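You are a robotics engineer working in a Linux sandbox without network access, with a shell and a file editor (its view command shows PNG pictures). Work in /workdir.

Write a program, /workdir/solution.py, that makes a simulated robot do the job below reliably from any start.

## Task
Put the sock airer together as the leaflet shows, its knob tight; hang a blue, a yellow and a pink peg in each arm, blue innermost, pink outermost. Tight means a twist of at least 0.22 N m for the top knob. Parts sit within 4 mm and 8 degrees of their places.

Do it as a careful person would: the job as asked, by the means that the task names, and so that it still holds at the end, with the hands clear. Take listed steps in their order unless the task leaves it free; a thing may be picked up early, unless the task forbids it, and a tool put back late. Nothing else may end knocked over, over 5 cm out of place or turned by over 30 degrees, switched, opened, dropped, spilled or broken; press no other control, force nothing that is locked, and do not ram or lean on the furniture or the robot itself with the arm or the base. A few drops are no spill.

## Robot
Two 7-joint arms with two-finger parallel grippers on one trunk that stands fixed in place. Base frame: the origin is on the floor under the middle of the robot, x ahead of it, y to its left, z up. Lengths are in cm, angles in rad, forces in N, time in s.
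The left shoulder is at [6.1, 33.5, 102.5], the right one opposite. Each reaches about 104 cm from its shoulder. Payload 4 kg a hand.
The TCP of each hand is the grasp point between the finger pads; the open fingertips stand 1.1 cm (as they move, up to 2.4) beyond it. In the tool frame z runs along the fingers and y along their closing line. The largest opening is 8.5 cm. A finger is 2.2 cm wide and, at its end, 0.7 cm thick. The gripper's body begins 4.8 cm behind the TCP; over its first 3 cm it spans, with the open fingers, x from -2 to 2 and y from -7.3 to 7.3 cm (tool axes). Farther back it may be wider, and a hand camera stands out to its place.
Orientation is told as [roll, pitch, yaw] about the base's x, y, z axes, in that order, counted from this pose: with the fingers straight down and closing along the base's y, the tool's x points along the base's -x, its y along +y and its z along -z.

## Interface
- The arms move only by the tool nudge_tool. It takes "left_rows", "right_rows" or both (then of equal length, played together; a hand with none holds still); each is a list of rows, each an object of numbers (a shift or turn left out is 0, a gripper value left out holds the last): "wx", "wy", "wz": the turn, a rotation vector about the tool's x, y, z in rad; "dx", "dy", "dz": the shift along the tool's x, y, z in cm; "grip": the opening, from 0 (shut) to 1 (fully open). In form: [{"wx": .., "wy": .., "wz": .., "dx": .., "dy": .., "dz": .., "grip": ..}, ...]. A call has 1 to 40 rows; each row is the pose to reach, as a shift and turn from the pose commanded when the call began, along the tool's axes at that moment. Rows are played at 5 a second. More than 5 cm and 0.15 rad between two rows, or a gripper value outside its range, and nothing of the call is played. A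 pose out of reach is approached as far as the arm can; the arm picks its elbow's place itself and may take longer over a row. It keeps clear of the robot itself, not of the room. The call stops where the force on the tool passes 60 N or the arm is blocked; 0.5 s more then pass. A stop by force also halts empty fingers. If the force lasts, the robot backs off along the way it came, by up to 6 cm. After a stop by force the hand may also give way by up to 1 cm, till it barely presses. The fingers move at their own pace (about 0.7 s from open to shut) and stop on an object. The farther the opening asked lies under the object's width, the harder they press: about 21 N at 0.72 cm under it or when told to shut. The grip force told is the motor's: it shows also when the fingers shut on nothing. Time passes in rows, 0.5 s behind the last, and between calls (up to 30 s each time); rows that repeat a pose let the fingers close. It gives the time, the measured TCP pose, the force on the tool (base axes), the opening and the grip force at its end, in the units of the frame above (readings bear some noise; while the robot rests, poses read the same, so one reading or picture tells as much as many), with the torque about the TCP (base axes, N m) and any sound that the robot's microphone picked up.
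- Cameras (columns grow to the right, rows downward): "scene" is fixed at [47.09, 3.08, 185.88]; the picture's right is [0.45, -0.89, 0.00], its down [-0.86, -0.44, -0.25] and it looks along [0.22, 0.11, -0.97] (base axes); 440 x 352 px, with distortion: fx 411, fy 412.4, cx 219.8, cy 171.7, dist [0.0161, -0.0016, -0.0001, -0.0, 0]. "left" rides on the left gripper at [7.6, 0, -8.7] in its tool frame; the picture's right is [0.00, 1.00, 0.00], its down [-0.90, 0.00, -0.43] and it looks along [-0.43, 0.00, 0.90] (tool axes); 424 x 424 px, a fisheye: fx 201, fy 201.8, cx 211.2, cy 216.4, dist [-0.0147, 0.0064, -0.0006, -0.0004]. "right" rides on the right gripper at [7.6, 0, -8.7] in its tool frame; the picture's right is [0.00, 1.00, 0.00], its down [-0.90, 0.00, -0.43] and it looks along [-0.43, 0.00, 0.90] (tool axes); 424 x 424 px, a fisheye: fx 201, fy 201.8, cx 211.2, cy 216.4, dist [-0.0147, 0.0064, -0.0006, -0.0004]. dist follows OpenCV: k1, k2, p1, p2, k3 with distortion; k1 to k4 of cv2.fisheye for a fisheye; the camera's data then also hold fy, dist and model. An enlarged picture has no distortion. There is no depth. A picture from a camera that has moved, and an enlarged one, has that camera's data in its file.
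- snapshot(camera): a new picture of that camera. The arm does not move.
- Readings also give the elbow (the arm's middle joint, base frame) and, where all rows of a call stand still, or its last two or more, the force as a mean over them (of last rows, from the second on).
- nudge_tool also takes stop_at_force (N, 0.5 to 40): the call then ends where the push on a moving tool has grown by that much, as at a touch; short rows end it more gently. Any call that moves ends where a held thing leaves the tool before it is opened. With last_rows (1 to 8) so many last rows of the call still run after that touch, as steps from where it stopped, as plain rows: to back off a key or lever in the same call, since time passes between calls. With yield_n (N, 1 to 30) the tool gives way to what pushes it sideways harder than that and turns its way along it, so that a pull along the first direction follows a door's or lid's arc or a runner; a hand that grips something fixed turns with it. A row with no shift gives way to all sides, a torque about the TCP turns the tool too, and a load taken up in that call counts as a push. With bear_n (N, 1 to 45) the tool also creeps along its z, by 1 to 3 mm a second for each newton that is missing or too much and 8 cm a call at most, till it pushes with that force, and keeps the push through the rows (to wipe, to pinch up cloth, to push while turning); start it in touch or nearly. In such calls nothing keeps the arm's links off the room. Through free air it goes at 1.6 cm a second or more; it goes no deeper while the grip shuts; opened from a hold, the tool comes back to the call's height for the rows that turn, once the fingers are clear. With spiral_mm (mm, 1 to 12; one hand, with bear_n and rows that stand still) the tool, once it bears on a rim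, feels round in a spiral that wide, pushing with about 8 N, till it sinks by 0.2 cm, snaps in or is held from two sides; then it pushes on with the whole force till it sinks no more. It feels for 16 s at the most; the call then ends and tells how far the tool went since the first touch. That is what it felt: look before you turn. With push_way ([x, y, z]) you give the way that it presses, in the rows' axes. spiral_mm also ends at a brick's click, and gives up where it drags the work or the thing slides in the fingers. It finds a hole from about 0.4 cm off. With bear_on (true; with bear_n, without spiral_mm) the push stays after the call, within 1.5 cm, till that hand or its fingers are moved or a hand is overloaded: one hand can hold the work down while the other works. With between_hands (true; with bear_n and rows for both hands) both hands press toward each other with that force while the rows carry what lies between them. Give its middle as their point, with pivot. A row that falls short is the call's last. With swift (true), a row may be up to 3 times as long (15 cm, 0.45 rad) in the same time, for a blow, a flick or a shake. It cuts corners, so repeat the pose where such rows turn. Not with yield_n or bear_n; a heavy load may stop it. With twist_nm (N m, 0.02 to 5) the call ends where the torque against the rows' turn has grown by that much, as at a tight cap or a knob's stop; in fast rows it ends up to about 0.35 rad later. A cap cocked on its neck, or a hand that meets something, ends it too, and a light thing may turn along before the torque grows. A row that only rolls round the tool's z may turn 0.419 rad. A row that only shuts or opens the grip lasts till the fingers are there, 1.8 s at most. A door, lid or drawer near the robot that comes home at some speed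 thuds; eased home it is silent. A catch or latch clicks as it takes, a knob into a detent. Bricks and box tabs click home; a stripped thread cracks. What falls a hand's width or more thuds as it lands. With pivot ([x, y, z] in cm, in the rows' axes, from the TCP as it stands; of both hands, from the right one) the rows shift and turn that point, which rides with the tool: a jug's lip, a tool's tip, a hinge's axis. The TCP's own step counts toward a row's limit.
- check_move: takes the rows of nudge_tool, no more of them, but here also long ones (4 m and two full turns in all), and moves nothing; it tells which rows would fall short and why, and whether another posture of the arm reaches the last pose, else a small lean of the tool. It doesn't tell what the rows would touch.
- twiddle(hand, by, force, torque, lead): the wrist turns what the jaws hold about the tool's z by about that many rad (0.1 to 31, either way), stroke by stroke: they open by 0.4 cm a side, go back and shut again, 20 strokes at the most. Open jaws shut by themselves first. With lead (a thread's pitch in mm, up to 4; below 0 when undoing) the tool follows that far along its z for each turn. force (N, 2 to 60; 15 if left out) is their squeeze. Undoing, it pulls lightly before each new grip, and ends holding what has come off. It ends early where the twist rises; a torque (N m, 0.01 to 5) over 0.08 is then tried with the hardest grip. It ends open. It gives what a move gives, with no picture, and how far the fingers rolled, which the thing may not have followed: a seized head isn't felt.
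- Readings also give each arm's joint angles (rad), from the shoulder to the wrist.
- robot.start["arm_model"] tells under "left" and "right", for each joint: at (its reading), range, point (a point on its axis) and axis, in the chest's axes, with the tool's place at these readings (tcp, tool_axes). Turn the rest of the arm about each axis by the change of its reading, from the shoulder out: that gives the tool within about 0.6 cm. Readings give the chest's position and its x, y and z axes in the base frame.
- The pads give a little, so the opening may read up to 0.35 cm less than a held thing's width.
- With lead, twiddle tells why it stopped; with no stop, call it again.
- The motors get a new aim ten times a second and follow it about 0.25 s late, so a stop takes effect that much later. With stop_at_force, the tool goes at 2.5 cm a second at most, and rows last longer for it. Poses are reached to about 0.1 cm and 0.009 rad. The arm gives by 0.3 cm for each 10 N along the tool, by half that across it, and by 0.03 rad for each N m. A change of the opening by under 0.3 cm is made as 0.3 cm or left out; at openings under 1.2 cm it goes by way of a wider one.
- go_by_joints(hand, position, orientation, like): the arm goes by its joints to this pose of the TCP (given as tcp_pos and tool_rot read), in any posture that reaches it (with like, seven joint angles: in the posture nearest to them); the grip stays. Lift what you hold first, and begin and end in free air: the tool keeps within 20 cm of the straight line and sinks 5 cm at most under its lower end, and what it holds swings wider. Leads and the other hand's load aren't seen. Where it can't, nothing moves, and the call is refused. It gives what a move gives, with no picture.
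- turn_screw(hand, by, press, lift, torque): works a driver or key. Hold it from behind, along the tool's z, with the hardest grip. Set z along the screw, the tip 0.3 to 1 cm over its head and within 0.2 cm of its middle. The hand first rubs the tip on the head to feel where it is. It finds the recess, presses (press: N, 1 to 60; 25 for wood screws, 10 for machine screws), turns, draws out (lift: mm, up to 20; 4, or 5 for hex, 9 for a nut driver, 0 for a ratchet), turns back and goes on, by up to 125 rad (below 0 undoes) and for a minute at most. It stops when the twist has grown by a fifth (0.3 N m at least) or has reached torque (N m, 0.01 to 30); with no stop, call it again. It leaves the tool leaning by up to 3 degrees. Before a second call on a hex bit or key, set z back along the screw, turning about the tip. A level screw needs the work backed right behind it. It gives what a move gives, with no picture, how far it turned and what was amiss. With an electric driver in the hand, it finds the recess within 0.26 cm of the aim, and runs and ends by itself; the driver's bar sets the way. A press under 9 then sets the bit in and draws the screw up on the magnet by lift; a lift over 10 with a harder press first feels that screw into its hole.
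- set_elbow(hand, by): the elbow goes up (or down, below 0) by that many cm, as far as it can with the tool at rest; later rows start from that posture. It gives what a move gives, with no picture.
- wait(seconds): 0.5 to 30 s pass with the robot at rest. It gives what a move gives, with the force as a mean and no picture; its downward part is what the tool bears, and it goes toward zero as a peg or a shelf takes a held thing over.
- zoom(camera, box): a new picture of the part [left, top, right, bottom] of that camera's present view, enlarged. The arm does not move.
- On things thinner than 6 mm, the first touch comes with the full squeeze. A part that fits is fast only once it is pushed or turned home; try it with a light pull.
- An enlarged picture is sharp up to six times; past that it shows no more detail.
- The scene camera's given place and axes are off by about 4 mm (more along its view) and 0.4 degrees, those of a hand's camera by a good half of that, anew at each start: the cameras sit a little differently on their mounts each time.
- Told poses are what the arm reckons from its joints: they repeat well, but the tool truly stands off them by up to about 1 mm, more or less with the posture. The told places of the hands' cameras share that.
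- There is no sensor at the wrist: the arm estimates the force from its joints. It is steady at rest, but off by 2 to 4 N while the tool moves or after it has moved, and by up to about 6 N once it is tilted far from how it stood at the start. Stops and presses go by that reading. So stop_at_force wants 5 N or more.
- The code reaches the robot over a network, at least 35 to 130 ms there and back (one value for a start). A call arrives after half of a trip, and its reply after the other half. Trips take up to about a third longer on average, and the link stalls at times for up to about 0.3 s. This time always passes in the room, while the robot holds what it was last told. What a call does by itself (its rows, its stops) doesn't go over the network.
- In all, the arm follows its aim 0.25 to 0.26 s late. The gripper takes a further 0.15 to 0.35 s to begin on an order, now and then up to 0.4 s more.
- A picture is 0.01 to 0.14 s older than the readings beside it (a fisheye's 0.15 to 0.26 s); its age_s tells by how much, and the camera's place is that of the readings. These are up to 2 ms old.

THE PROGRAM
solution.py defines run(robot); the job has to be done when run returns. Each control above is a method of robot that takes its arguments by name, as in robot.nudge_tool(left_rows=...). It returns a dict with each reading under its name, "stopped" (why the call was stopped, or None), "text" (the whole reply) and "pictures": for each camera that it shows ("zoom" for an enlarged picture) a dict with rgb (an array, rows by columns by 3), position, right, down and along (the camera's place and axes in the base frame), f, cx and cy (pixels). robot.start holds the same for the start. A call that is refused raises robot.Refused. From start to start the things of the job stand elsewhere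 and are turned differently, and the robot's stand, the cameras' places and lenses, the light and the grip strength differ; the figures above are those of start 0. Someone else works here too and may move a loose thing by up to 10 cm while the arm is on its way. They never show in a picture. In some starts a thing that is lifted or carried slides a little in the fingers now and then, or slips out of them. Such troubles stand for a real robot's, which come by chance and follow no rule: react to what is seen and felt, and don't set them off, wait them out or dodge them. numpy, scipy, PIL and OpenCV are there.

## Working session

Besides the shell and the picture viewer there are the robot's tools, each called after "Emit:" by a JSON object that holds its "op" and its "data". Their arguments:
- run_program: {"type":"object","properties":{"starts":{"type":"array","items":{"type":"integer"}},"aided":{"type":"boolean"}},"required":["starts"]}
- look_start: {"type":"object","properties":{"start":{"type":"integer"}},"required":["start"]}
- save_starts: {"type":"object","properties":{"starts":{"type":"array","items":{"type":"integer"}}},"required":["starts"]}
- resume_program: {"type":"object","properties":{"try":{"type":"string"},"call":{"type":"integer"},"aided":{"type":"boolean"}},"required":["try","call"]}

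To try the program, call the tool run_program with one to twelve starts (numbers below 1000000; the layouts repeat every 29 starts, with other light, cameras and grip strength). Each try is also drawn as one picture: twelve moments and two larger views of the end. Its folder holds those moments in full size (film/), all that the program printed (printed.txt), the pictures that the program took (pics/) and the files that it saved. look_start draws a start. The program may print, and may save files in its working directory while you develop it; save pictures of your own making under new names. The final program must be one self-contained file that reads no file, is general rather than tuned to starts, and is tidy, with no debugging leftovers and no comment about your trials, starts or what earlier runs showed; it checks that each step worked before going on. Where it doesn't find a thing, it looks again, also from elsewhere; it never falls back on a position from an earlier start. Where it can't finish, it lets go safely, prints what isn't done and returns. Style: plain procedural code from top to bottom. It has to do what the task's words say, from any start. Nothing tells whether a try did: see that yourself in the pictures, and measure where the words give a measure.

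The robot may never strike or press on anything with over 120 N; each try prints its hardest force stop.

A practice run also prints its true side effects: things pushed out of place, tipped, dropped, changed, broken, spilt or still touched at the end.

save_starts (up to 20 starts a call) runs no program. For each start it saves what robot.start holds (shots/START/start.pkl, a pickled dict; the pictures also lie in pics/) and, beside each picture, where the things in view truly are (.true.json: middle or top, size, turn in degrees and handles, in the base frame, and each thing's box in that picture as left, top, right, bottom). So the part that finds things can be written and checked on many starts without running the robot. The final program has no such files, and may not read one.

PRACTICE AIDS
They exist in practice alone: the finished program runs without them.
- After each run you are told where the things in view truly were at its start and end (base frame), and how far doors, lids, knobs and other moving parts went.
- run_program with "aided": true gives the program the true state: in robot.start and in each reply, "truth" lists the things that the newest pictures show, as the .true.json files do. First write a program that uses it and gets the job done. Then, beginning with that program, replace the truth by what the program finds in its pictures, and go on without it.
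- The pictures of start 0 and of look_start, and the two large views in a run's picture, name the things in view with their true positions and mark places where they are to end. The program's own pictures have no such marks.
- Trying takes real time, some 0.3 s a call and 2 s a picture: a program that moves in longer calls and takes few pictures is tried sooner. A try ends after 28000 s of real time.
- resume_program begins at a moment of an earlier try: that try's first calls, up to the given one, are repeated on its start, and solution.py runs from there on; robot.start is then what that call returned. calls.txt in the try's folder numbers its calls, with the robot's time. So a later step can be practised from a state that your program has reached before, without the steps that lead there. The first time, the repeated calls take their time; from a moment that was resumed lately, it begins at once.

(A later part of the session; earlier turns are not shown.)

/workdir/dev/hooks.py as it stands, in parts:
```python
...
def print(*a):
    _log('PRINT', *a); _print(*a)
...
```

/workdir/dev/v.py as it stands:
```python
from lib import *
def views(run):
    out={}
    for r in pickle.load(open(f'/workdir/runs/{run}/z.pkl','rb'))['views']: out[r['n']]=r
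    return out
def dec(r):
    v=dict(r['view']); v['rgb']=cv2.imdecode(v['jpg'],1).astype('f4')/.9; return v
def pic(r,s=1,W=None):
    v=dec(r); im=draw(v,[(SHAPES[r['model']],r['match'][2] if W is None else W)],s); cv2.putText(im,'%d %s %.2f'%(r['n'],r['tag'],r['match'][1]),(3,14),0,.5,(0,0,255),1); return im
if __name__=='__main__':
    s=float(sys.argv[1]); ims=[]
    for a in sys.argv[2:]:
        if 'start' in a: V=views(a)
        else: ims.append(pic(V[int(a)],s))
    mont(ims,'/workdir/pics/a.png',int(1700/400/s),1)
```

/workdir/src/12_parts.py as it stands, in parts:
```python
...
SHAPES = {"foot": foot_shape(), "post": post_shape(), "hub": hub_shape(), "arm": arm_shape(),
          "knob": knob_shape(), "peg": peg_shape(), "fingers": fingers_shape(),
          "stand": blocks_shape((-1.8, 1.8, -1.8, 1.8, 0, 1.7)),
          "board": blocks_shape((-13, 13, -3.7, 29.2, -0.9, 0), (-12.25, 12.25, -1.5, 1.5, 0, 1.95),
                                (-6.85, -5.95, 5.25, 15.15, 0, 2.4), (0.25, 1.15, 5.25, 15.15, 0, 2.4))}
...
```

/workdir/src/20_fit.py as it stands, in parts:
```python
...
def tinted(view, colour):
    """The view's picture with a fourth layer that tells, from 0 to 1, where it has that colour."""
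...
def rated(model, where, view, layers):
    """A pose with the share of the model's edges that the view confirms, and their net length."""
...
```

```bash
cd /workdir; cat > dev/lg <<'E'
#!/bin/bash
# lg run from to
sed -E 's/nudge_tool (left|right) stopped in row ([0-9]+) \([a-z ]+\): /row \2 /; s/the force on the tool changed by as much as was asked.*tool got/FORCE/; s/ +/ /g; s/\[ /[/g; s/ \]/]/g' runs/$1/log.txt | awk -v a=$2 -v b=$3 '$1>=a && $1<=b' | grep -v "FORCE None" | awk '/moved in hand/{s=$0; gsub(/[][]/," ",s); n=split(s,f," "); if (f[6]^2+f[7]^2+f[8]^2<0.015 && f[9]^2+f[10]^2+f[11]^2<2.3) next} {print}' | cut -c1-${4:-190}
E
chmod +x dev/lg; grep -E "STEP|PRINT" runs/019_start1/log.txt | head -20; dev/lg 019_start1 115 260
```

```text
  49     85 STEP 0 foot 1 real 193 cpu 56
  68    134 STEP 1 post 1 real 240 cpu 61
  93    176 STEP 2 hub 1 real 288 cpu 66
 122    232 STEP 3 arm 4 real 354 cpu 71
 149    283 STEP 4 arm 3 real 412 cpu 77
 173    326 STEP 5 arm 2 real 462 cpu 82
 234    426 STEP 6 arm 1 real 580 cpu 90
 313    560 PRINT Trying again: the arm did not go in.
 336    565 STEP 7 arm 1 real 757 cpu 113
 394    666 PRINT Trying again: the arm did not go in.
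 419    675 STEP 8 arm 1 real 918 cpu 132
 453    739 STEP 9 knob 1 real 996 cpu 135
 532   1043 STEP 10 blue peg 4 real 1356 cpu 146
 557   1087 STEP 11 blue peg 3 real 1414 cpu 149
 581   1129 STEP 12 blue peg 2 real 1474 cpu 152
 607   1173 PRINT Trying again: the blue peg is not in its place.
 630   1182 STEP 13 blue peg 2 real 1569 cpu 169
 669   1262 PRINT Trying again: the arm is not where it was.
 694   1271 STEP 14 blue peg 2 real 1757 cpu 196
 697   1300 PRINT Trying again: the arm is not where it was.
 116 226 press None left [0.07 0.14 1.08] F [-1.4 1.3 1.8] off seat [0.06 0.08 0.02]
 117 229 press None left [-0.03 0.05 2.4] F [-3.7 0.4 0.3] off seat [0.06 0.14 -0.01]
 120 232 v21 host right q0.85 e14.8 foot#2 [61.65 12.97 74.56] y155.5 t0.0 ERR [-0.05 -0.03 -0.04] y2 t0
 121 232 v22 host right q0.48 e2.4 post#3 [61.71 12.99 83.15] y155.5 t0.1 ERR [0.01 -0.01 -0.05] y1 t0
 122 232 v23 seated right q0.77 e14.9 hub#4 [61.68 12.98 88.88] y154.6 t0.5 ERR [-0.02 -0.02 0.08] y-0 t0
 122 232 rise 0.08
 122 232 STEP 3 arm 4 real 354 cpu 71
 122 232 way arm left cost 1.8 g225 at [-4.1 0. 1.88] z [0.26 0. -0.97] y [-0. -1. -0.] hold 0.4
 128 251 v24 loose left q0.94 e21.7 arm#20 [74.21 45.31 74.77] y84.6 t3.8 ERR [0.11 0.01 0.07] y-0 t4
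 132 259 press None left [0.02 -0.03 -0.03] F [-0.4 0.2 -0.4] 
 133 259 v25 loose left q0.92 e24.3 arm#20 [74.14 45.34 74.68] y84.6 t0.1 ERR [0.04 0.04 -0.02] y-0 t0
 136 264 v26 load left q0.82 e18.4 arm#20 [74.17 45.32 76.64] y85.3 t3.4 ERR [0.07 0.02 -0.06] y0 t3
 136 264 way arm left cost 0.8 g0 at [-4.13 0.01 1.98] z [0.26 -0. -0.97] y [-0.01 -1. 0.] hold 0.4
 139 269 v27 host left q0.76 e12.3 hub#4 [61.66 12.9 88.82] y154.6 t0.4 ERR [-0.04 -0.1 0.02] y-0 t0
 140 269 v28 load left q0.81 e16.8 arm#20 [64.89 22.74 92.62] y65.5 t0.5 ERR [0.09 -0.06 -0.08] y-1 t-3
 144 278 press None left [0.1 -0.07 1.68] F [0.3 -0.2 -1.8] off seat [0.1 -0.06 0.68]
 145 280 press None left [0.01 0.03 1.21] F [1.1 -0.4 1.] off seat [0.11 -0.03 -0.08]
 148 283 v29 host left q0.55 e7.3 hub#4 [61.73 13.11 88.8] y154.2 t0.4 ERR [0.03 -0.09 0.] y0 t-2
 149 283 v30 seated left q0.74 e13.9 arm#20 [65.22 20.31 89.01] y64.1 t0.4 ERR [0.02 -0.09 0.01] y0 t-3
 149 283 rise 0.00
 149 283 STEP 4 arm 3 real 412 cpu 77
 149 283 way arm left cost 2.2 g228 at [-3.6 0. 2.13] z [0. 0. -1.] y [0. 1. 0.] hold 0.6
 152 290 v31 loose left q0.86 e19.6 arm#19 [66.7 46.44 74.73] y-79.6 t0.7 ERR [-0. -0.06 0.03] y0 t1
 156 298 press None left [0.02 0.1 -0.01] F [-0.7 0.2 0.7] 
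 157 298 v32 loose left q0.80 e14.9 arm#19 [66.7 46.42 74.68] y-79.6 t0.1 ERR [0. -0.08 -0.02] y0 t0
 160 303 v33 load left q0.68 e11.1 arm#19 [66.64 46.37 76.66] y-79.4 t0.5 ERR [0.04 -0.03 -0.04] y-0 t1
 160 303 way arm left cost 0.7 g0 at [-3.78 -0.01 2.22] z [0.01 -0. -1.] y [0. 1. -0.] hold 0.6
 163 311 v34 host left q0.77 e22.0 hub#4 [61.74 13.2 88.81] y154.1 t0.3 ERR [0.04 0. 0.01] y0 t-2
 164 311 v35 load left q0.69 e11.4 arm#19 [54.51 14.11 92.46] y154.4 t0.3 ERR [-0.09 0.01 -0.04] y0 t-1
 168 321 press None left [0.05 -0.05 0.96] F [-0.9 0.7 1.6] off seat [0.03 -0.06 -0.12]
 169 322 press None left [0. -0.04 1.31] F [-0.8 1.3 2.5] off seat [0.03 -0.08 -0.1]
 172 326 v36 host left q0.65 e11.8 hub#4 [61.56 13.28 88.82] y154.2 t0.6 ERR [-0.04 0.08 0.02] y0 t-2
 173 326 v37 seated left q0.78 e14.2 arm#19 [54.39 16.77 89.05] y154.3 t2.3 ERR [0.09 0.07 0.05] y0 t-1
 173 326 rise 0.00
 173 326 STEP 5 arm 2 real 462 cpu 82
 173 326 way arm right cost 2.4 g102 at [-4.5 0. 2.23] z [-0.26 0. -0.97] y [0. 1. 0.] hold 0.9
 179 344 v38 loose right q0.88 e18.5 arm#18 [70.58 -14.54 74.79] y-92.3 t5.2 ERR [0.08 0.06 0.09] y-0 t5
 183 352 press None left [0.05 -0.05 -0.03] F [-1.6 0.3 1.6] 
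 184 352 v39 loose right q0.75 e13.1 arm#18 [70.45 -14.49 74.74] y-92.3 t1.0 ERR [-0.05 0.11 0.04] y-0 t1
 187 357 v40 load right q0.62 e8.3 arm#18 [70.57 -14.53 76.7] y-92.7 t5.3 ERR [0.07 0.07 0.] y0 t5
 187 357 way arm right cost 0.7 g0 at [-4.57 -0.01 2.24] z [-0.24 -0. -0.97] y [-0. 1. -0.] hold 0.9
 190 363 v41 host right q0.74 e16.5 hub#4 [61.57 13.26 88.83] y154.3 t0.3 ERR [-0.03 0.06 0.03] y0 t-3
 191 363 v42 load right q0.63 e8.3 arm#18 [55.55 6.03 92.62] y-115.7 t0.6 ERR [0.15 -0.07 0.02] y0 t-4
 195 371 press None left [0.17 -0.08 2.58] F [-0.5 1.2 0.7] off seat [0.13 -0.07 1.53]
 196 373 press None left [-0.02 0.03 2.82] F [0.1 0.2 1.4] off seat [0.11 -0.03 1.51]
 198 375 v43 load right q0.61 e7.8 arm#18 [57.9 6.11 92.24] y-115.5 t0.7 ERR [0. 0.01 -0.06] y1 t-4
 202 381 press None left [0.13 0.04 3.16] F [-2.8 -0.3 -0.2] off seat [0.03 0.12 2.05]
 204 383 v44 load right q0.63 e8.3 arm#18 [57.97 6.06 92.19] y-115.4 t0.9 ERR [0.07 -0.04 -0.01] y-0 t-3
 208 389 press None left [0.03 -0.06 3.29] F [-1.7 0.9 2.7] off seat [0.11 -0.22 2.19]
 212 395 v45 host right q0.79 e18.5 hub#4 [61.57 13.25 88.84] y154.2 t0.4 ERR [-0.03 -0.05 0.04] y0 t-2
 213 395 v46 load right q0.64 e8.7 arm#18 [55.62 6.02 92.7] y-115.8 t0.3 ERR [0.12 -0.08 -0.] y0 t-4
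 217 402 press None left [0.04 -0.07 3.2] F [-2.1 0.4 0.4] off seat [0.11 0.07 2.11]
 219 404 v47 load right q0.63 e8.3 arm#18 [58.12 6.23 92.3] y-115.9 t0.9 ERR [0.12 0.03 0.] y0 t-3
 223 410 press None left [0.07 0.04 3.12] F [-2.9 0.3 -0.3] off seat [-0.18 0.04 2.02]
 225 412 v48 load right q0.62 e8.2 arm#18 [57.77 5.97 92.23] y-115.4 t0.5 ERR [0.07 -0.03 -0.07] y-0 t-3
 229 420 press None left [0.06 -0.04 2.15] F [-1.6 0.6 1.8] off seat [0.29 -0.15 0.99]
 230 422 press None left [-0.02 -0.03 1.37] F [-1.6 -1.5 0.2] off seat [0.25 -0.17 0.07]
 233 426 v49 host right q0.70 e12.4 hub#4 [61.47 13.05 88.81] y154.1 t0.2 ERR [-0.03 -0.05 0.01] y0 t-2
 234 426 v50 seated right q0.80 e15.7 arm#18 [57.98 5.86 89.25] y-115.6 t0.8 ERR [-0.02 0.06 0.05] y0 t-1
 234 426 rise 0.00
 234 426 STEP 6 arm 1 real 580 cpu 90
 234 426 way arm left cost 2.6 g91 at [-5.5 0. 2.23] z [0.26 0. -0.97] y [-0. -1. -0.] hold 0.9
 240 445 v51 loose left q0.94 e21.3 arm#17 [65.08 -14.3 74.84] y-92.5 t6.1 ERR [0.08 0.1 0.14] y-0 t6
 240 445 way arm left cost 2.2 g91 at [-5.5 0. 2.23] z [0.26 0. -0.97] y [-0. -1. -0.] hold 0.9
 243 449 v52 loose left q0.92 e23.9 arm#17 [64.95 -14.32 74.7] y-92.5 t0.3 ERR [-0.05 0.08 -0.] y-0 t0
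 243 449 way arm left cost 2.7 g91 at [-5.5 0. 2.23] z [0.26 0. -0.97] y [-0. -1. -0.] hold 0.9
 246 453 v53 loose left q0.94 e20.9 arm#17 [65.07 -14.31 74.8] y-92.4 t5.2 ERR [0.07 0.09 0.1] y-0 t5
 250 461 press None left [-0.02 0.01 0.] F [0.6 0.4 0.8] 
 251 461 v54 loose left q0.92 e27.1 arm#17 [64.98 -14.32 74.69] y-92.5 t0.2 ERR [-0.02 0.08 -0.01] y-0 t0
 254 466 v55 load left q0.84 e18.9 arm#17 [65.03 -14.34 76.61] y-93.0 t5.6 ERR [0.13 0.06 -0.09] y-0 t6
 254 466 way arm left cost 0.6 g0 at [-5.58 -0. 2.37] z [0.26 0. -0.97] y [0.01 -1. -0.] hold 1.6
 257 473 v56 host left q0.61 e11.9 hub#4 [61.44 13.07 88.79] y154.2 t0.3 ERR [-0.06 -0.03 -0.01] y0 t-2
 258 473 v57 load left q0.80 e17.1 arm#17 [68.7 14.02 95.16] y-26.0 t0.6 ERR [0.1 0.12 -0.04] y-0 t-4
```

```bash
cd /workdir && cat > /tmp/c.py <<'E'
import sys; sys.path.insert(0,'dev')
from v import *
V=views('019_start1')
for n in (24,38,51,52,53):
    r=V[n]; v=dec(r); L=tinted(v,'mint'); W=r['match'][2]; fr=r['args'][2]
    print(n,'flat',r['match'][:2],W[2,:3],'free',rated(SHAPES['arm'],fr,v,L)[:2],fr[2,:3])
E
python /tmp/c.py; python dev/v.py 1.4 019_start1 24 51 53 40 42 57
```

```text
24 flat (np.float64(21.71697415798854), np.float64(0.9440478036133728)) [0.008 0.    1.   ] free (np.float64(23.866814758251984), np.float64(0.9424224501500326)) [ 0.007 -0.067  0.998]
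38 flat (np.float64(18.465468547835048), np.float64(0.8786618726791472)) [0.001 0.    1.   ] free (np.float64(20.497207157013545), np.float64(0.8857315248607307)) [0.001 0.09  0.996]
51 flat (np.float64(21.27269401816525), np.float64(0.9364803036026992)) [0.006 0.    1.   ] free (np.float64(24.267206013775223), np.float64(0.9302525855339899)) [0.005 0.107 0.994]
52 flat (np.float64(23.878678274854188), np.float64(0.9150350870730551)) [0.006 0.    1.   ] free (np.float64(21.590304130785587), np.float64(0.9292584967539129)) [0.005 0.036 0.999]
53 flat (np.float64(20.87544757331951), np.float64(0.9374353003309648)) [0.006 0.    1.   ] free (np.float64(22.949329773470726), np.float64(0.9357435419550328)) [0.004 0.091 0.996]
```

View /workdir/pics/a.png

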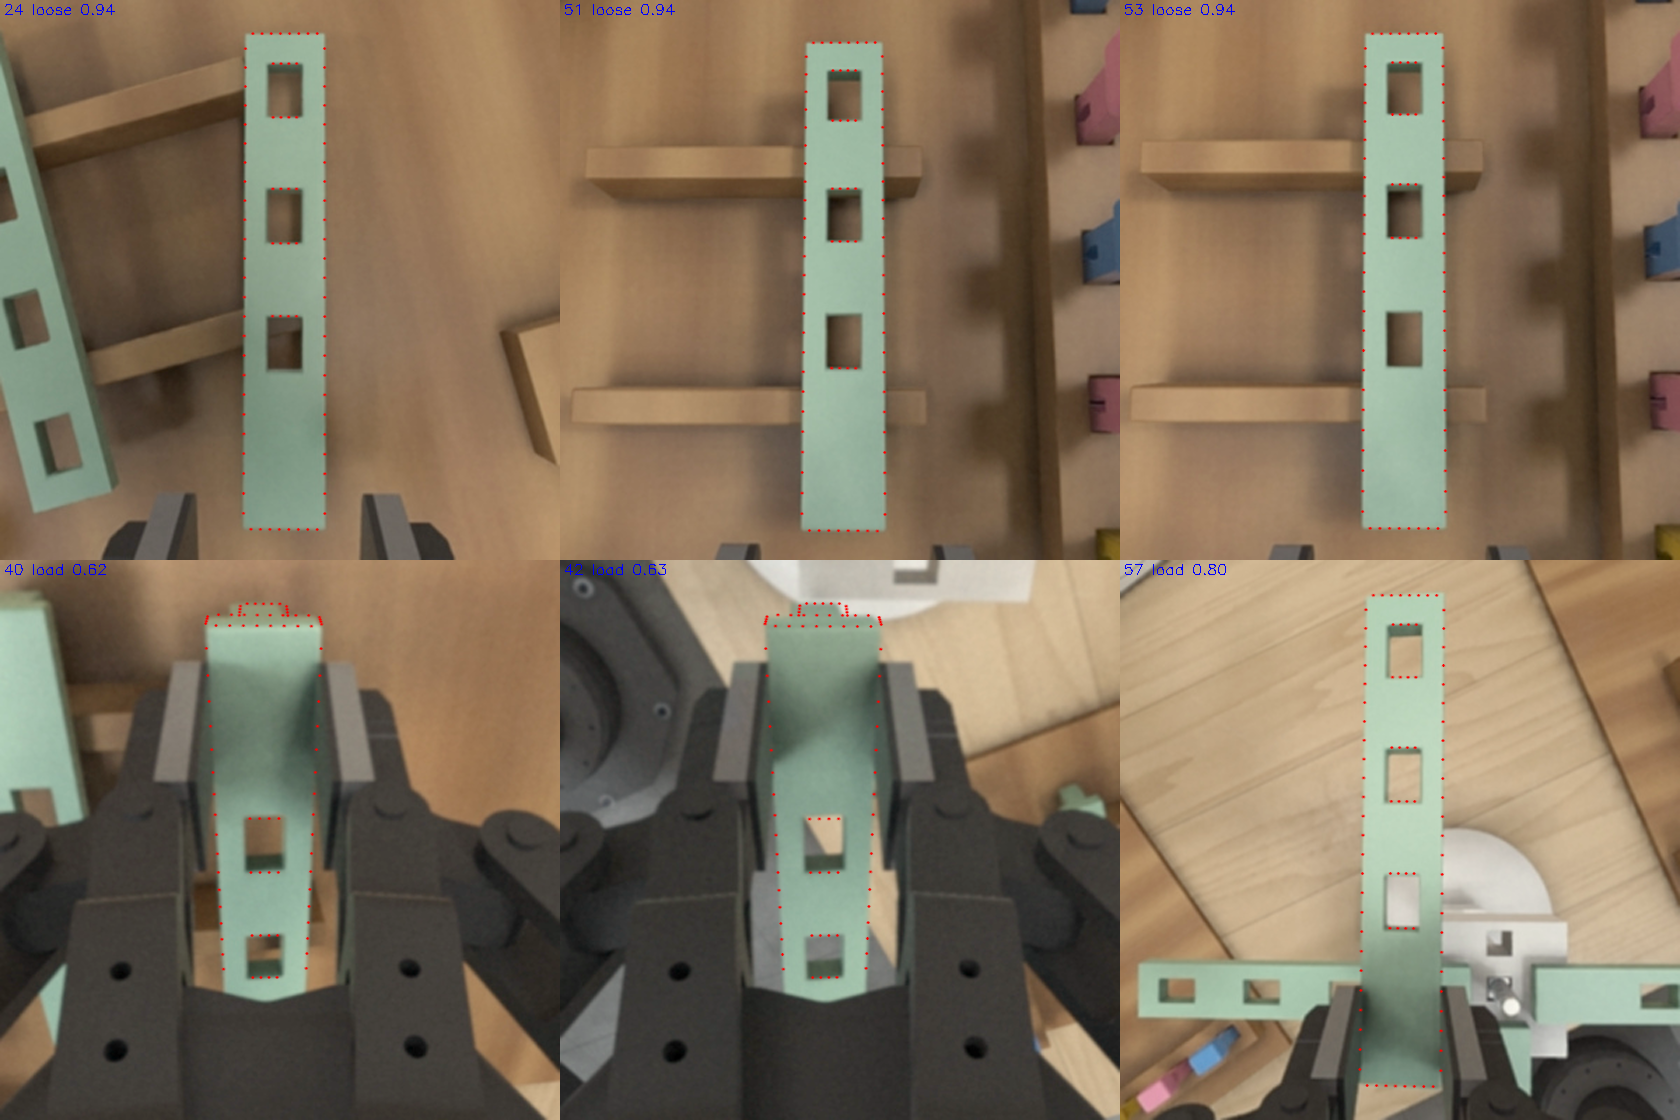

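```bash
cd /workdir && dev/lg 019_start1 453 640 170; grep -E "STEP|PRINT" runs/019_start2/log.txt | head -8;  grep -E "STEP|PRINT" runs/019_start5/log.txt | head -8
```

```text
 453 739 v87 seated left q0.79 e16.2 arm#17 [68.92 9.6 89.16] y-25.6 t0.4 ERR [0.02 0. -0.04] y0 t-1
 453 739 rise 0.00
 453 739 STEP 9 knob 1 real 996 cpu 135
 453 739 way knob right cost 1.4 g166 at [0.44 0.12 2.57] z [-0.25 -0.07 -0.97] y [-0.26 0.97 0.] hold 0.1
 459 755 v88 loose right q0.65 e4.1 knob#21 [75.56 -26.51 72.87] y175.2 t0.0
 463 763 press None left [-0.01 -0.06 0.04] F [-1.9 0.4 0.] 
 464 763 v89 loose right q0.66 e4.8 knob#21 [75.54 -26.5 72.88] y174.8 t0.0
 467 768 v90 load right q0.52 e3.4 knob#21 [75.54 -26.53 74.83] y174.9 t0.4
 467 768 way knob right cost 0.8 g0 at [0.38 0.09 2.65] z [-0.25 -0.07 -0.97] y [-0.26 0.97 -0.] hold 0.1
 470 774 v91 host right q0.66 e7.5 hub#4 [61.69 13. 88.8] y154.8 t0.2 ERR [-0.01 -0. 0.] y1 t0
 471 774 v92 load right q0.61 e4.7 knob#21 [59.2 12.98 93.5] y-145.8 t2.1
 471 774 moved in hand [0.03 0. -0.] [0.05 -2.03 -0.01] op 4.03
 475 782 press None left [0.06 0.01 1.78] F [-0.7 0.9 1.4] off seat [0.01 -0. 0.69]
 483 802 v93 host left q0.72 e7.9 hub#4 [61.69 13.01 88.82] y154.4 t0.1 ERR [0.09 0.01 0.02] y0 t0
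 484 802 v94 seated left q0.61 e4.5 knob#21 [61.68 13.01 91.46] y155.1 t0.1
 484 802 rise 0.74
 491 818 ! nudge_tool left None None [61.66, 12.98, 93.98] F [-2.0, 1.2, 9.3] M [0.0, 0.13, 0.05]
 492 881 ! twiddle left None None 13.963 [61.64, 12.99, 93.75] F [0.5, 0.2, -0.3] M [-0.04, 0.23, 0.04]
 495 886 route left n [3, 40, 3] room 2.0 (2.5 2.0) strain [inf, inf, 0.3] cpu 0.4
 495 886 route left n [16, 40, 17] room 2.0 (2.5 2.0) strain [inf, inf, 2.0] cpu 0.1
 497 902 ! go_by_joints left None None [61.18, 13.17, 111.99] F [0.6, 1.1, 0.5] M [-0.16, 0.16, -0.07]
 501 906 v95 host left q0.73 e8.0 hub#4 [61.67 12.97 88.81] y153.0 t0.0 ERR [-0.03 -0.03 0.01] y0 t0
 502 906 v96 seated left q0.60 e4.3 knob#21 [61.67 12.97 91.1] y169.6 t0.3
 502 906 rise 0.38
 510 984 ! twiddle left None None 17.628 [61.69, 12.99, 93.38] F [-0.3, 1.5, 0.3] M [-0.13, 0.01, 0.03]
 513 988 route left n [3, 38, 3] room 2.0 (2.5 2.0) strain [inf, inf, 0.3] cpu 0.4
 513 988 route left n [16, 38, 17] room 2.0 (2.5 2.0) strain [inf, inf, 2.0] cpu 0.1
 515 1005 ! go_by_joints left None None [61.16, 13.19, 112.0] F [0.1, 0.1, 0.1] M [0.06, -0.06, -0.01]
 519 1009 v97 host left q0.69 e7.5 hub#4 [61.7 12.98 88.82] y151.9 t0.1 ERR [-0. -0.02 0.02] y-0 t0
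 520 1009 v98 seated left q0.62 e4.8 knob#21 [61.7 12.98 90.75] y-179.8 t0.4
 520 1009 rise 0.03
 526 1036 ! twiddle left the twist at the wrist rose to the torque asked for None 2.601 [61.7, 12.97, 93.35] F [-0.7, 0.5, 0.0] M [0.05, -0.21, -0.09]
 528 1039 ! row 6 the torque grew by the amount asked; the commanded pose is now the measured one None [61.71, 12.98, 93.36] F [-0.9, 1.4, 0.6] M [-0.11, -0.21, -0.09]
 531 1043 v99 host left q0.69 e7.9 hub#4 [61.67 12.98 88.82] y151.8 t0.1 ERR [-0.03 -0.02 0.02] y-0 t0
 532 1043 v100 seated left q0.61 e4.0 knob#21 [61.68 12.97 90.7] y-159.7 t0.3
 532 1043 rise 0.00
 532 1043 STEP 10 blue peg 4 real 1356 cpu 146
 532 1043 way blue peg left cost 0.9 g8 at [0. 0. 1.26] z [0. 0. -1.] y [0. 1. 0.] hold 0.2
 536 1052 v101 loose left q0.69 e3.1 blue peg#6 [58.71 48.55 75.9] y-79.6 t0.1 ERR [0.01 -0.05 -0.] y0 t0
 540 1060 press None left [-0.04 0.02 0.01] F [-1.3 0.9 0.7] 
 541 1060 v102 loose left q0.71 e3.5 blue peg#6 [58.69 48.54 75.9] y-79.5 t0.1 ERR [-0.01 -0.06 0.] y0 t0
 544 1064 v103 load left q0.56 e2.4 blue peg#6 [58.73 48.52 78.68] y-79.7 t0.3 ERR [0.03 0.02 -0.02] y0 t0
 544 1064 way blue peg left cost 0.5 g0 at [0.03 -0.01 1.27] z [0. -0. -1.] y [-0. 1. -0.] hold 0.2
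 547 1069 v104 host left q0.82 e26.5 arm#20 [65.5 20.02 89.29] y61.7 t0.1 ERR [0. -0.08 -0.01] y-0 t0
 548 1069 v105 load left q0.64 e3.3 blue peg#6 [60.13 18.47 95.06] y-118.1 t0.2 ERR [0.03 -0.03 -0.04] y-0 t0
 552 1077 press None left [0.02 0.04 5.15] F [-0.6 0.7 -0.7] off seat [0.04 0.05 4.05]
 553 1083 press None left [0.05 0.1 1.79] F [-0.4 0.9 2.1] off seat [0.09 0.15 -0.07]
 556 1087 v106 host left q0.87 e16.1 arm#20 [65.4 20.09 89.31] y62.7 t0.1 ERR [0.1 -0.01 0.01] y-0 t0
 557 1087 v107 seated left q0.61 e2.0 blue peg#6 [64.6 18.48 89.26] y61.0 t0.2 ERR [0.1 -0.02 0.16] y-1 t-1
 557 1087 rise 0.15
 557 1087 STEP 11 blue peg 3 real 1414 cpu 149
 557 1087 way blue peg left cost 0.9 g8 at [0. 0. 1.26] z [0. 0. -1.] y [0. 1. 0.] hold 0.2
 560 1092 v108 loose left q0.69 e3.1 blue peg#5 [61.75 32.06 75.9] y-79.4 t0.1 ERR [0.05 0.06 -0.] y1 t0
 564 1100 press None left [0.02 -0.04 0.01] F [-0.3 0.7 1.] 
 565 1100 v109 loose left q0.72 e3.7 blue peg#5 [61.75 32.06 75.9] y-79.5 t0.1 ERR [0.05 0.06 -0.] y0 t0
 568 1104 v110 load left q0.57 e2.5 blue peg#5 [61.71 32. 78.66] y-79.7 t0.4 ERR [0.01 0. -0.04] y0 t0
 568 1104 way blue peg left cost 0.3 g0 at [-0.05 -0. 1.32] z [-0.01 0. -1.] y [0. 1. 0.] hold 0.2
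 571 1111 v111 host left q0.89 e25.2 arm#19 [54.48 16.59 89.31] y153.0 t0.4 ERR [-0.02 -0.01 0.01] y-0 t0
 572 1111 v112 load left q0.55 e2.3 blue peg#5 [56.21 20.47 95.08] y151.9 t0.3 ERR [-0.09 0.07 -0.02] y-0 t0
 576 1119 press None left [-0.07 0.03 4.85] F [-0.9 0.4 1.] off seat [-0.12 0.02 3.77]
 577 1125 press None left [0.1 -0.04 1.78] F [-0.4 1.6 2.3] off seat [-0.01 -0.03 -0.08]
 580 1129 v113 host left q0.91 e16.1 arm#19 [54.53 16.6 89.3] y153.0 t0.2 ERR [0.03 0. 0.] y0 t0
 581 1129 v114 seated left q0.65 e2.3 blue peg#5 [56.13 15.77 89.02] y153.0 t0.2 ERR [-0.07 0.07 -0.08] y0 t0
 581 1129 rise 0.00
 581 1129 STEP 12 blue peg 2 real 1474 cpu 152
 581 1129 way blue peg left cost 1.0 g7 at [-0.51 0. 1.36] z [0.26 0. -0.97] y [-0. -1. -0.] hold 0.3
 584 1136 v115 loose left q0.59 e1.9 blue peg#8 [57.44 -14.66 75.9] y-92.2 t0.0 ERR [0.04 0.04 0.] y-0 t0
 588 1143 press None left [-0.05 -0.05 0.] F [-0.1 0.8 0.4] 
 589 1143 v116 loose left q0.56 e1.9 blue peg#8 [57.44 -14.7 75.9] y-92.5 t0.0 ERR [0.04 0. 0.] y-0 t0
 593 1147 v117 load left q0.30 e-0.1 blue peg#8 [57.63 -13.43 78.9] y-91.7 t29.0 ERR [0.13 1.27 0.2] y0 t29
 593 1147 way blue peg left cost 0.6 g0 at [-0.56 -0. 1.39] z [0.26 0. -0.97] y [0. -1. -0.] hold 0.3
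 596 1154 v118 host left q0.85 e25.2 arm#17 [68.81 9.35 89.3] y-27.0 t0.1 ERR [0.01 0.05 0.] y0 t0
 598 1154 v119 load left q0.39 e0.5 blue peg#8 [65.99 15.15 95.34] y-28.6 t34.9 ERR [-1.21 0.75 0.34] y0 t34
 598 1154 moved in hand [0.29 0. 0.16] [0.03 -34.77 0.02] op 1.41
 602 1164 press None left [0.18 -0.08 4.64] F [-0.9 -1.1 0.7] off seat [0.12 -0.03 3.58]
 603 1170 press None left [-0.14 0.09 1.97] F [-4.9 1.1 2.3] off seat [-0. 0.05 0.15]
 606 1173 v120 host left q0.79 e14.1 arm#17 [68.78 9.37 89.3] y-26.8 t0.1 ERR [-0.12 0.07 -0.] y0 t0
 607 1173 v121 seated left q0.09 e-1.2 blue peg#8 [67.17 10.19 88.69] y-27.3 t0.1
 607 1173 PRINT Trying again: the blue peg is not in its place.
 630 1182 survey s122 scene cpu 11 missing []
 630 1182 STEP 13 blue peg 2 real 1569 cpu 169
 630 1182 way blue peg right cost 1.2 g10 at [0.51 0. 1.36] z [-0.26 0. -0.97] y [0. 1. 0.] hold 0.3
 634 1205 v123 loose right q0.59 e2.0 blue peg#7 [57.09 -23.11 75.9] y-92.5 t0.1
 638 1212 press None left [0.02 0. 0.] F [-2.1 0.3 -0.5] 
 639 1212 v124 loose right q0.54 e1.8 blue peg#7 [57.07 -23.08 75.9] y-92.2 t0.1
  54     83 STEP 0 foot 1 real 188 cpu 55
  76    132 STEP 1 post 1 real 236 cpu 61
 101    175 STEP 2 hub 1 real 283 cpu 66
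 130    229 STEP 3 arm 4 real 346 cpu 72
 169    297 STEP 4 arm 3 real 428 cpu 78
 241    403 STEP 5 arm 2 real 555 cpu 91
 269    454 STEP 6 arm 1 real 613 cpu 97
 307    516 PRINT Trying again: the arm is not in its place.
  54     82 STEP 0 foot 1 real 209 cpu 65
  76    130 STEP 1 post 1 real 253 cpu 71
 101    171 STEP 2 hub 1 real 299 cpu 76
 129    223 STEP 3 arm 4 real 373 cpu 82
 161    273 STEP 4 arm 3 real 440 cpu 89
 198    338 STEP 5 arm 2 real 516 cpu 97
 229    389 STEP 6 arm 1 real 576 cpu 105
 273    459 PRINT Trying again: the hub is not where it was.
```

```bash
cd /workdir && python dev/v.py 1 019_start1 101 102 103 105 107 114 115 116 117 119 123 124;  dev/lg 019_start2 269 307 170; dev/lg 019_start5 229 273 170
```

```text
 269 454 v57 seated right q0.82 e16.3 arm#19 [58.71 4.56 89.22] y-105.1 t0.8 ERR [0.11 -0.04 0.02] y-0 t-1
 269 454 rise 0.00
 269 454 STEP 6 arm 1 real 613 cpu 97
 269 454 way arm right cost 2.8 g242 at [-2.63 0. 1.85] z [-0.5 0. -0.87] y [0. 1. 0.] hold 0.5
 272 462 v58 loose right q0.93 e20.7 arm#20 [82.42 -28.92 72.99] y-167.5 t5.7 ERR [-0.08 -0.12 0.09] y0 t1
 276 469 press None left [-0.06 -0.02 -0.01] F [0.2 -4.1 1.5] 
 277 469 v59 loose right q0.84 e13.1 arm#20 [82.36 -28.78 72.73] y-167.7 t4.7 ERR [-0.14 0.02 -0.17] y0 t-0
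 280 474 v60 load right q0.80 e11.2 arm#20 [82.41 -28.99 74.69] y-167.7 t5.3 ERR [-0.09 -0.09 -0.21] y0 t0
 280 474 way arm right cost 1.4 g0 at [-2.68 -0. 2.17] z [-0.51 -0. -0.86] y [-0. 1. -0.] hold 1.5
 283 482 v61 host right q0.68 e15.1 hub#4 [60.76 12.28 88.8] y-105.1 t0.3 ERR [0.06 -0.12 -0.] y-0 t-2
 284 482 v62 load right q0.83 e11.8 arm#20 [50.46 14.31 92.62] y164.9 t0.4 ERR [-0.04 -0.09 -0.08] y-0 t-4
 288 489 press None left [0.01 -0.01 2.54] F [0. -2.1 0.3] off seat [0.09 -0.03 1.54]
 289 491 press None left [0.01 0.09 2.63] F [-0.1 -1.4 1.8] off seat [0.1 0.07 1.33]
 291 493 v63 load right q0.68 e8.0 arm#20 [53.15 14.27 92.27] y165.1 t0.2 ERR [-0.15 -0.03 0.17] y-1 t-8
 295 500 press None left [-0. -0.02 2.38] F [-0.1 -1.7 1.4] off seat [-0.07 0.14 1.29]
 296 502 press None left [0.04 0. 2.41] F [0.1 -1.4 0.] off seat [-0.06 0.14 1.13]
 298 504 v64 load right q0.67 e8.0 arm#20 [53.04 14.41 91.92] y165.1 t3.5 ERR [-0.06 -0.09 0.02] y0 t-8
 298 504 moved in hand [0.05 -0. 0.07] [-0.02 3.65 0.07] op 2.19
 302 511 press None left [-0.07 0.07 2.26] F [1.5 -3.1 1.] off seat [0.05 -0.03 1.17]
 303 513 press None left [-0.05 -0.04 2.07] F [0. -2.1 0.6] off seat [-0.01 -0.07 0.78]
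 305 516 ! nudge_tool right None thud [55.68, 13.54, 97.42] F [-0.2, -2.0, 0.6] M [0.34, -0.16, 0.2]
 306 516 v65 host right q0.76 e10.1 hub#4 [60.74 12.27 88.81] y-105.1 t0.0 ERR [0.04 -0.13 0.01] y-0 t-2
 307 516 v66 seated right q0.03 e-10.1 arm#20 [53.01 14.35 91.52] y163.6 t0.2
 307 516 PRINT Trying again: the arm is not in its place.
 229 389 v51 seated left q0.50 e4.6 arm#20 [64.48 21.15 88.65] y69.5 t0.2 ERR [-0.02 -0.05 -0.35] y0 t-3
 229 389 rise 0.00
 229 389 STEP 6 arm 1 real 576 cpu 105
 229 389 way arm right cost 2.5 g102 at [-4.5 0. 2.23] z [-0.26 0. -0.97] y [0. 1. 0.] hold 0.9
 234 403 v52 loose right q0.89 e18.8 arm#17 [71.36 -22.91 74.09] y-96.6 t14.0 ERR [0.16 -0.01 0.19] y0 t1
 234 403 way arm right cost 2.5 g102 at [-4.5 0. 2.23] z [-0.26 0. -0.97] y [0. 1. 0.] hold 0.9
 237 407 v53 loose right q0.88 e20.7 arm#17 [71.19 -22.9 73.97] y-96.8 t12.3 ERR [-0.01 -0. 0.07] y0 t-1
 237 407 way arm right cost 2.6 g102 at [-4.5 0. 2.23] z [-0.26 0. -0.97] y [0. 1. 0.] hold 0.9
 240 411 v54 loose right q0.86 e19.6 arm#17 [71.33 -22.94 73.73] y-96.6 t13.2 ERR [0.13 -0.04 -0.17] y0 t0
 244 419 press None left [0.04 -0.12 0.2] F [-0.8 -4.5 3.2] 
 245 419 v55 loose right q0.75 e12.9 arm#17 [71.21 -22.78 74.03] y-96.6 t14.5 ERR [0.01 0.12 0.13] y0 t2
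 248 424 v56 load right q0.56 e6.1 arm#17 [71.33 -22.83 75.72] y-96.0 t15.3 ERR [0.13 0.07 0.02] y-0 t2
 248 424 way arm right cost 1.3 g0 at [-4.51 -0.01 2.05] z [-0.22 0. -0.98] y [0.01 1. -0.] hold 0.5
 251 430 v57 host right q0.77 e14.4 hub#4 [61.67 13.69 88.82] y-20.7 t0.2 ERR [0.07 -0.01 0.02] y0 t-2
 252 430 v58 load right q0.56 e6.6 arm#17 [56.3 6.14 92.56] y-110.7 t0.5 ERR [0.1 0.04 -0.04] y-1 t-5
 256 436 press None left [0.04 0.06 3.17] F [-0.2 -2.8 -1.] off seat [0.06 0.09 2.1]
 258 438 v59 load right q0.58 e6.9 arm#17 [58.9 6.18 92.11] y-110.4 t0.4 ERR [0.1 -0.02 0.01] y-0 t-5
 262 444 press None left [0.08 -0.01 3.18] F [1.4 -2. -2.2] off seat [0.02 0.11 2.13]
 264 446 v60 load right q0.56 e6.4 arm#17 [58.61 6.33 92.27] y-111.0 t1.2 ERR [0.11 0.03 -0.03] y0 t-5
 268 452 press None left [-0.01 0. 2.56] F [1.8 -0.1 -1.2] off seat [0.03 -0.18 1.48]
 269 453 press None left [0.1 0.04 2.68] F [1.2 -0.2 -0.8] off seat [0.12 -0.13 1.36]
 271 458 ! nudge_tool right None thud [57.92, 10.49, 95.74] F [1.0, -1.6, -1.7] M [0.23, 0.24, 0.16]
 273 459 v61 host right q0.16 e-7.1 hub#4 [61.41 14.84 88.8] y-22.2 t0.1
 273 459 PRINT Trying again: the hub is not where it was.
```

View /workdir/pics/a.png

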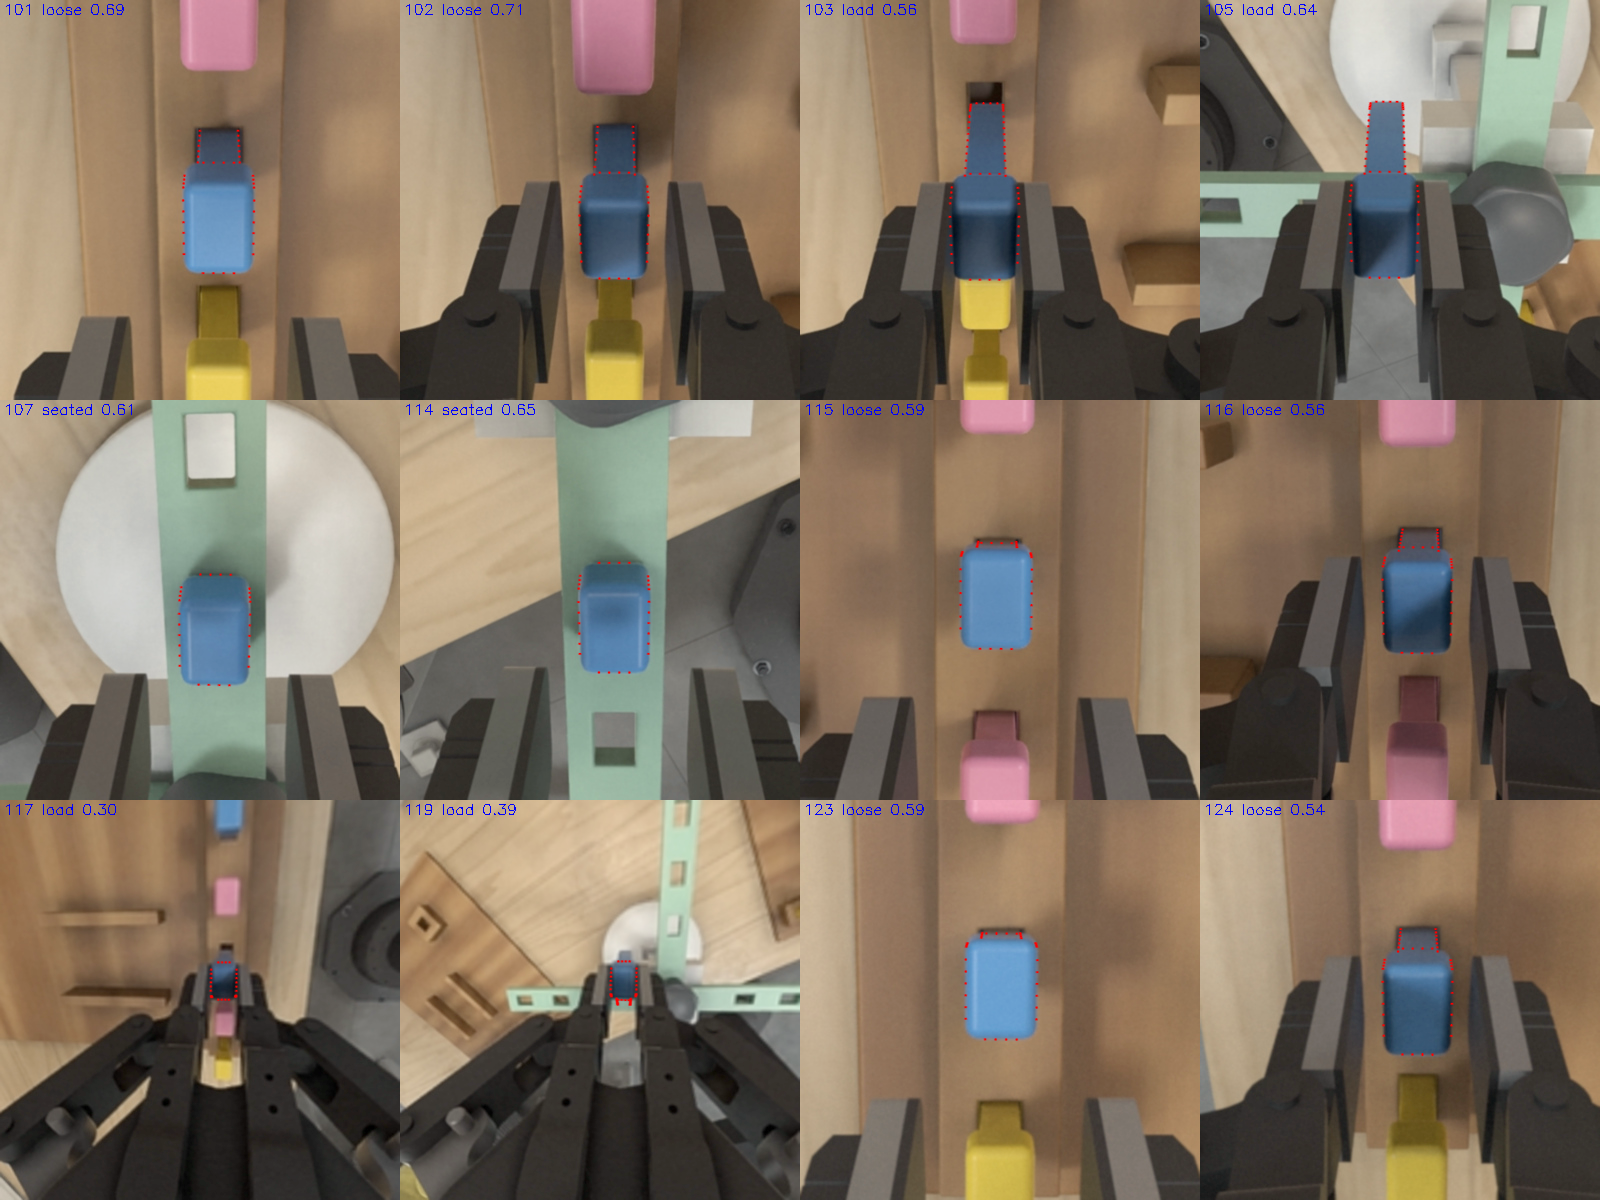

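```bash
cd /workdir && dev/lg 019_start7 480 1500 150 | grep -E "peg#.* t|off seat|rise|PRINT|moved|thud" | grep -v loose | cut -d' ' -f2,4- | awk '!/does not go home/ || c++<1' | awk 'NR<45 || (NR>75 && NR<125)'; dev/lg 019_start4 50 215 170
```

```text
493 v99 seated left q0.49 e1.2 blue peg#6 [68.24 17.02 89.68] y-13.8 t0.1 ERR [0.04 -0.08 0.58] y0 t-3
493 rise 0.58
502 v101 seated left q0.49 e1.2 blue peg#6 [68.2 16.99 89.63] y-13.7 t0.1 ERR [-0. -0.01 0.43] y0 t-3
502 rise 0.52
502 PRINT Trying again: the blue peg does not go home.
534 v104 seated left q0.49 e1.2 blue peg#6 [68.2 17.01 89.66] y-13.6 t0.2 ERR [0. 0.01 0.46] y0 t-3
534 rise 0.56
543 v106 seated left q0.46 e1.0 blue peg#6 [68.27 17.01 89.6] y-13.7 t0.2 ERR [-0.03 0.01 0.5] y0 t-3
543 rise 0.50
579 v109 seated left q0.46 e1.0 blue peg#6 [68.24 17.01 89.6] y-14.0 t0.2 ERR [-0.06 0.01 0.5] y-0 t-3
579 rise 0.49
588 v111 seated left q0.46 e1.0 blue peg#6 [68.21 16.98 89.66] y-13.8 t0.2 ERR [0.01 -0.02 0.56] y1 t-3
588 rise 0.56
620 v114 seated left q0.40 e0.6 blue peg#6 [68.21 17. 89.63] y-13.6 t0.2 ERR [0.01 0. 0.53] y1 t-3
620 rise 0.53
629 v116 seated left q0.46 e1.0 blue peg#6 [68.22 16.97 89.64] y-13.8 t0.2 ERR [0.02 -0.03 0.54] y1 t-3
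629 rise 0.53
665 v119 seated left q0.48 e1.1 blue peg#6 [68.23 16.99 89.65] y-13.9 t0.2 ERR [0.03 -0.01 0.55] y1 t-3
665 rise 0.55
674 v121 seated left q0.41 e0.7 blue peg#6 [68.24 16.98 89.63] y-14.2 t0.1 ERR [0.04 -0.02 0.53] y1 t-3
674 rise 0.53
706 v124 seated left q0.47 e1.0 blue peg#6 [68.24 17.01 89.65] y-14.1 t0.2 ERR [0.04 0.01 0.55] y1 t-3
706 rise 0.54
715 v126 seated left q0.48 e1.1 blue peg#6 [68.28 16.97 89.65] y-13.6 t0.2 ERR [-0.02 -0.03 0.55] y1 t-3
715 rise 0.55
727 v129 load left q0.53 e2.0 yellow peg#11 [57.58 47.8 78.66] y-91.3 t0.2 ERR [0.08 -0.1 -0.04] y-0 t-1
731 v131 load left q0.62 e3.1 yellow peg#11 [49.58 17.99 95.13] y165.0 t0.4 ERR [-0.12 -0.01 -0.07] y-0 t-1
735 press None left [-0.01 -0.05 4.79] F [-2.6 1.5 -1.1] off seat [-0.04 -0.03 3.74]
736 press None left [-0.09 0.02 1.64] F [-3.8 1.4 1.9] off seat [-0.13 -0.01 -0.22]
740 v133 seated left q0.66 e2.4 yellow peg#11 [52.72 20.91 89.08] y167.3 t0.3 ERR [-0.08 0.01 -0.02] y1 t-2
740 rise 0.00
751 v136 load left q0.47 e1.4 yellow peg#10 [56.05 -2.64 78.69] y-84.1 t0.4 ERR [0.05 0.06 -0.01] y-0 t0
755 v138 load left q0.56 e2.4 yellow peg#10 [60.04 27.97 95.04] y75.6 t0.6 ERR [-0.06 -0.13 -0.06] y-0 t-0
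759 press None left [0.09 0.03 4.82] F [-0.9 0.2 0.4] off seat [0.07 -0.01 3.76]
760 press None left [-0.03 0.11 1.73] F [-0.8 3. 2.3] off seat [0.04 0.1 -0.13]
764 v140 seated left q0.26 e-0.4 yellow peg#10 [64.64 27.89 89.28] y75.7 t0.1 ERR [0.04 -0.11 0.18] y-0 t-1
764 PRINT Trying again: the yellow peg is not in its place.
863 v152 load left q0.42 e0.8 yellow peg#12 [57.69 52.09 78.71] y-91.3 t0.5 ERR [0.09 -0.11 0.01] y1 t1
868 v154 load left q0.40 e0.6 yellow peg#12 [67.34 13.29 95.22] y166.0 t28.7 ERR [-1.16 0.29 0.32] y0 t29
868 moved in hand [0.22 0. 0.16] [-0. -28.66 0.01] op 1.39
872 press None left [0.07 -0.03 4.91] F [-2.2 1.6 3.] off seat [0. -0.01 3.87]
873 press None left [-0.18 0.07 2.97] F [-7.3 2.7 5.] off seat [-0.18 0.05 1.11]
877 v156 seated left q0.30 e-0.1 yellow peg#12 [71.8 16.08 90.22] y-13.0 t0.2 ERR [-1.4 0.38 -1.58] y6 t-76
877 PRINT Trying again: the yellow peg is not in its place.
 54 83 survey s3 right cpu 13 missing []
 54 83 STEP 0 foot 1 real 209 cpu 74
 54 83 way foot left cost 0.2 g22 at [0.48 0. 4.91] z [-0.26 0. -0.97] y [0. 1. 0.] hold 0.0
 60 114 v4 loose left q0.12 e-11.9 foot#2 [71.31 10.1 74.6] y176.9 t0.0
 60 114 PRINT Trying again: the foot is not where it was.
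 88 124 survey s5 scene cpu 17 missing []
 88 124 STEP 1 foot 1 real 264 cpu 96
 88 124 way foot left cost 0.0 g20 at [0. 0. 4.81] z [0. 0. -1.] y [0. 1. 0.] hold 0.0
 91 153 v6 loose left q0.82 e21.7 foot#2 [65.6 9.84 74.6] y179.2 t0.0 ERR [0.1 0.04 -0.] y1 t0
 95 161 press None left [0.05 0. -0.03] F [-1.2 1.3 1.4] 
 96 161 v7 loose left q0.88 e23.4 foot#2 [65.58 9.82 74.6] y178.5 t0.0 ERR [0.08 0.02 0.] y1 t0
 99 164 v8 load left q0.83 e20.9 foot#2 [65.47 9.89 74.58] y179.4 t0.1 ERR [0.07 -0.01 -0.02] y0 t0
 104 174 v9 loose left q0.88 e24.2 foot#2 [61.59 13.05 74.6] y160.5 t0.0 ERR [0.09 0.05 -0.] y0 t0
 104 174 STEP 2 post 1 real 305 cpu 100
 104 174 way post left cost 0.4 g6 at [0. -0.51 13.71] z [0. 0.26 -0.97] y [1. 0. 0.] hold 0.1
 108 182 v10 loose left q0.78 e11.8 post#3 [79.18 36.9 81.85] y-99.4 t0.3 ERR [0.08 -0. 0.05] y-0 t0
 112 189 press None left [0.02 0.03 -0.04] F [-0.8 0.8 0.2] 
 113 189 v11 loose left q0.77 e13.8 post#3 [79.16 36.89 81.86] y-99.3 t0.3 ERR [0.06 -0.01 0.06] y-0 t0
 116 193 v12 load left q0.72 e12.7 post#3 [79.17 36.93 84.69] y-99.0 t0.4 ERR [0.07 0.03 0.09] y-0 t0
 116 193 way post left cost 0.1 g0 at [-0.01 -0.49 13.61] z [0. 0.26 -0.97] y [1. -0. 0.] hold 0.1
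 117 197 ! row 9 the held thing left the tool; the commanded pose is now the measured one thud [67.36, 19.86, 94.79] F [-1.2, -0.2, 0.3] M [-0.1, -0.08, 0.09]
 117 197 PRINT Trying again: the post left the left hand.
 145 204 survey s13 scene cpu 13 missing ['post']
 152 227 survey s14 left cpu 5 missing ['post']
 159 236 survey s15 left cpu 0 missing []
 159 236 STEP 3 post 1 real 397 cpu 124
 159 236 way post left cost 0.5 g6 at [0. -0.51 13.71] z [0. 0.26 -0.97] y [1. 0. 0.] hold 0.1
 163 242 v16 loose left q0.30 e-0.5 post#3 [79.64 37.85 81.85] y-99.2 t0.3
 163 242 PRINT Trying again: the post is not where it was.
 193 252 survey s17 scene cpu 15 missing ['post']
 202 279 survey s18 left cpu 4 missing ['post']
 209 288 survey s19 left cpu 0 missing []
 209 288 STEP 4 post 1 real 466 cpu 149
 209 288 way post left cost 0.4 g6 at [0. -0.51 13.71] z [0. 0.26 -0.97] y [1. 0. 0.] hold 0.1
 212 292 v20 loose left q0.27 e-0.7 post#3 [79.42 36.96 81.86] y-99.1 t0.2
 212 292 PRINT Trying again: the post is not where it was.
```

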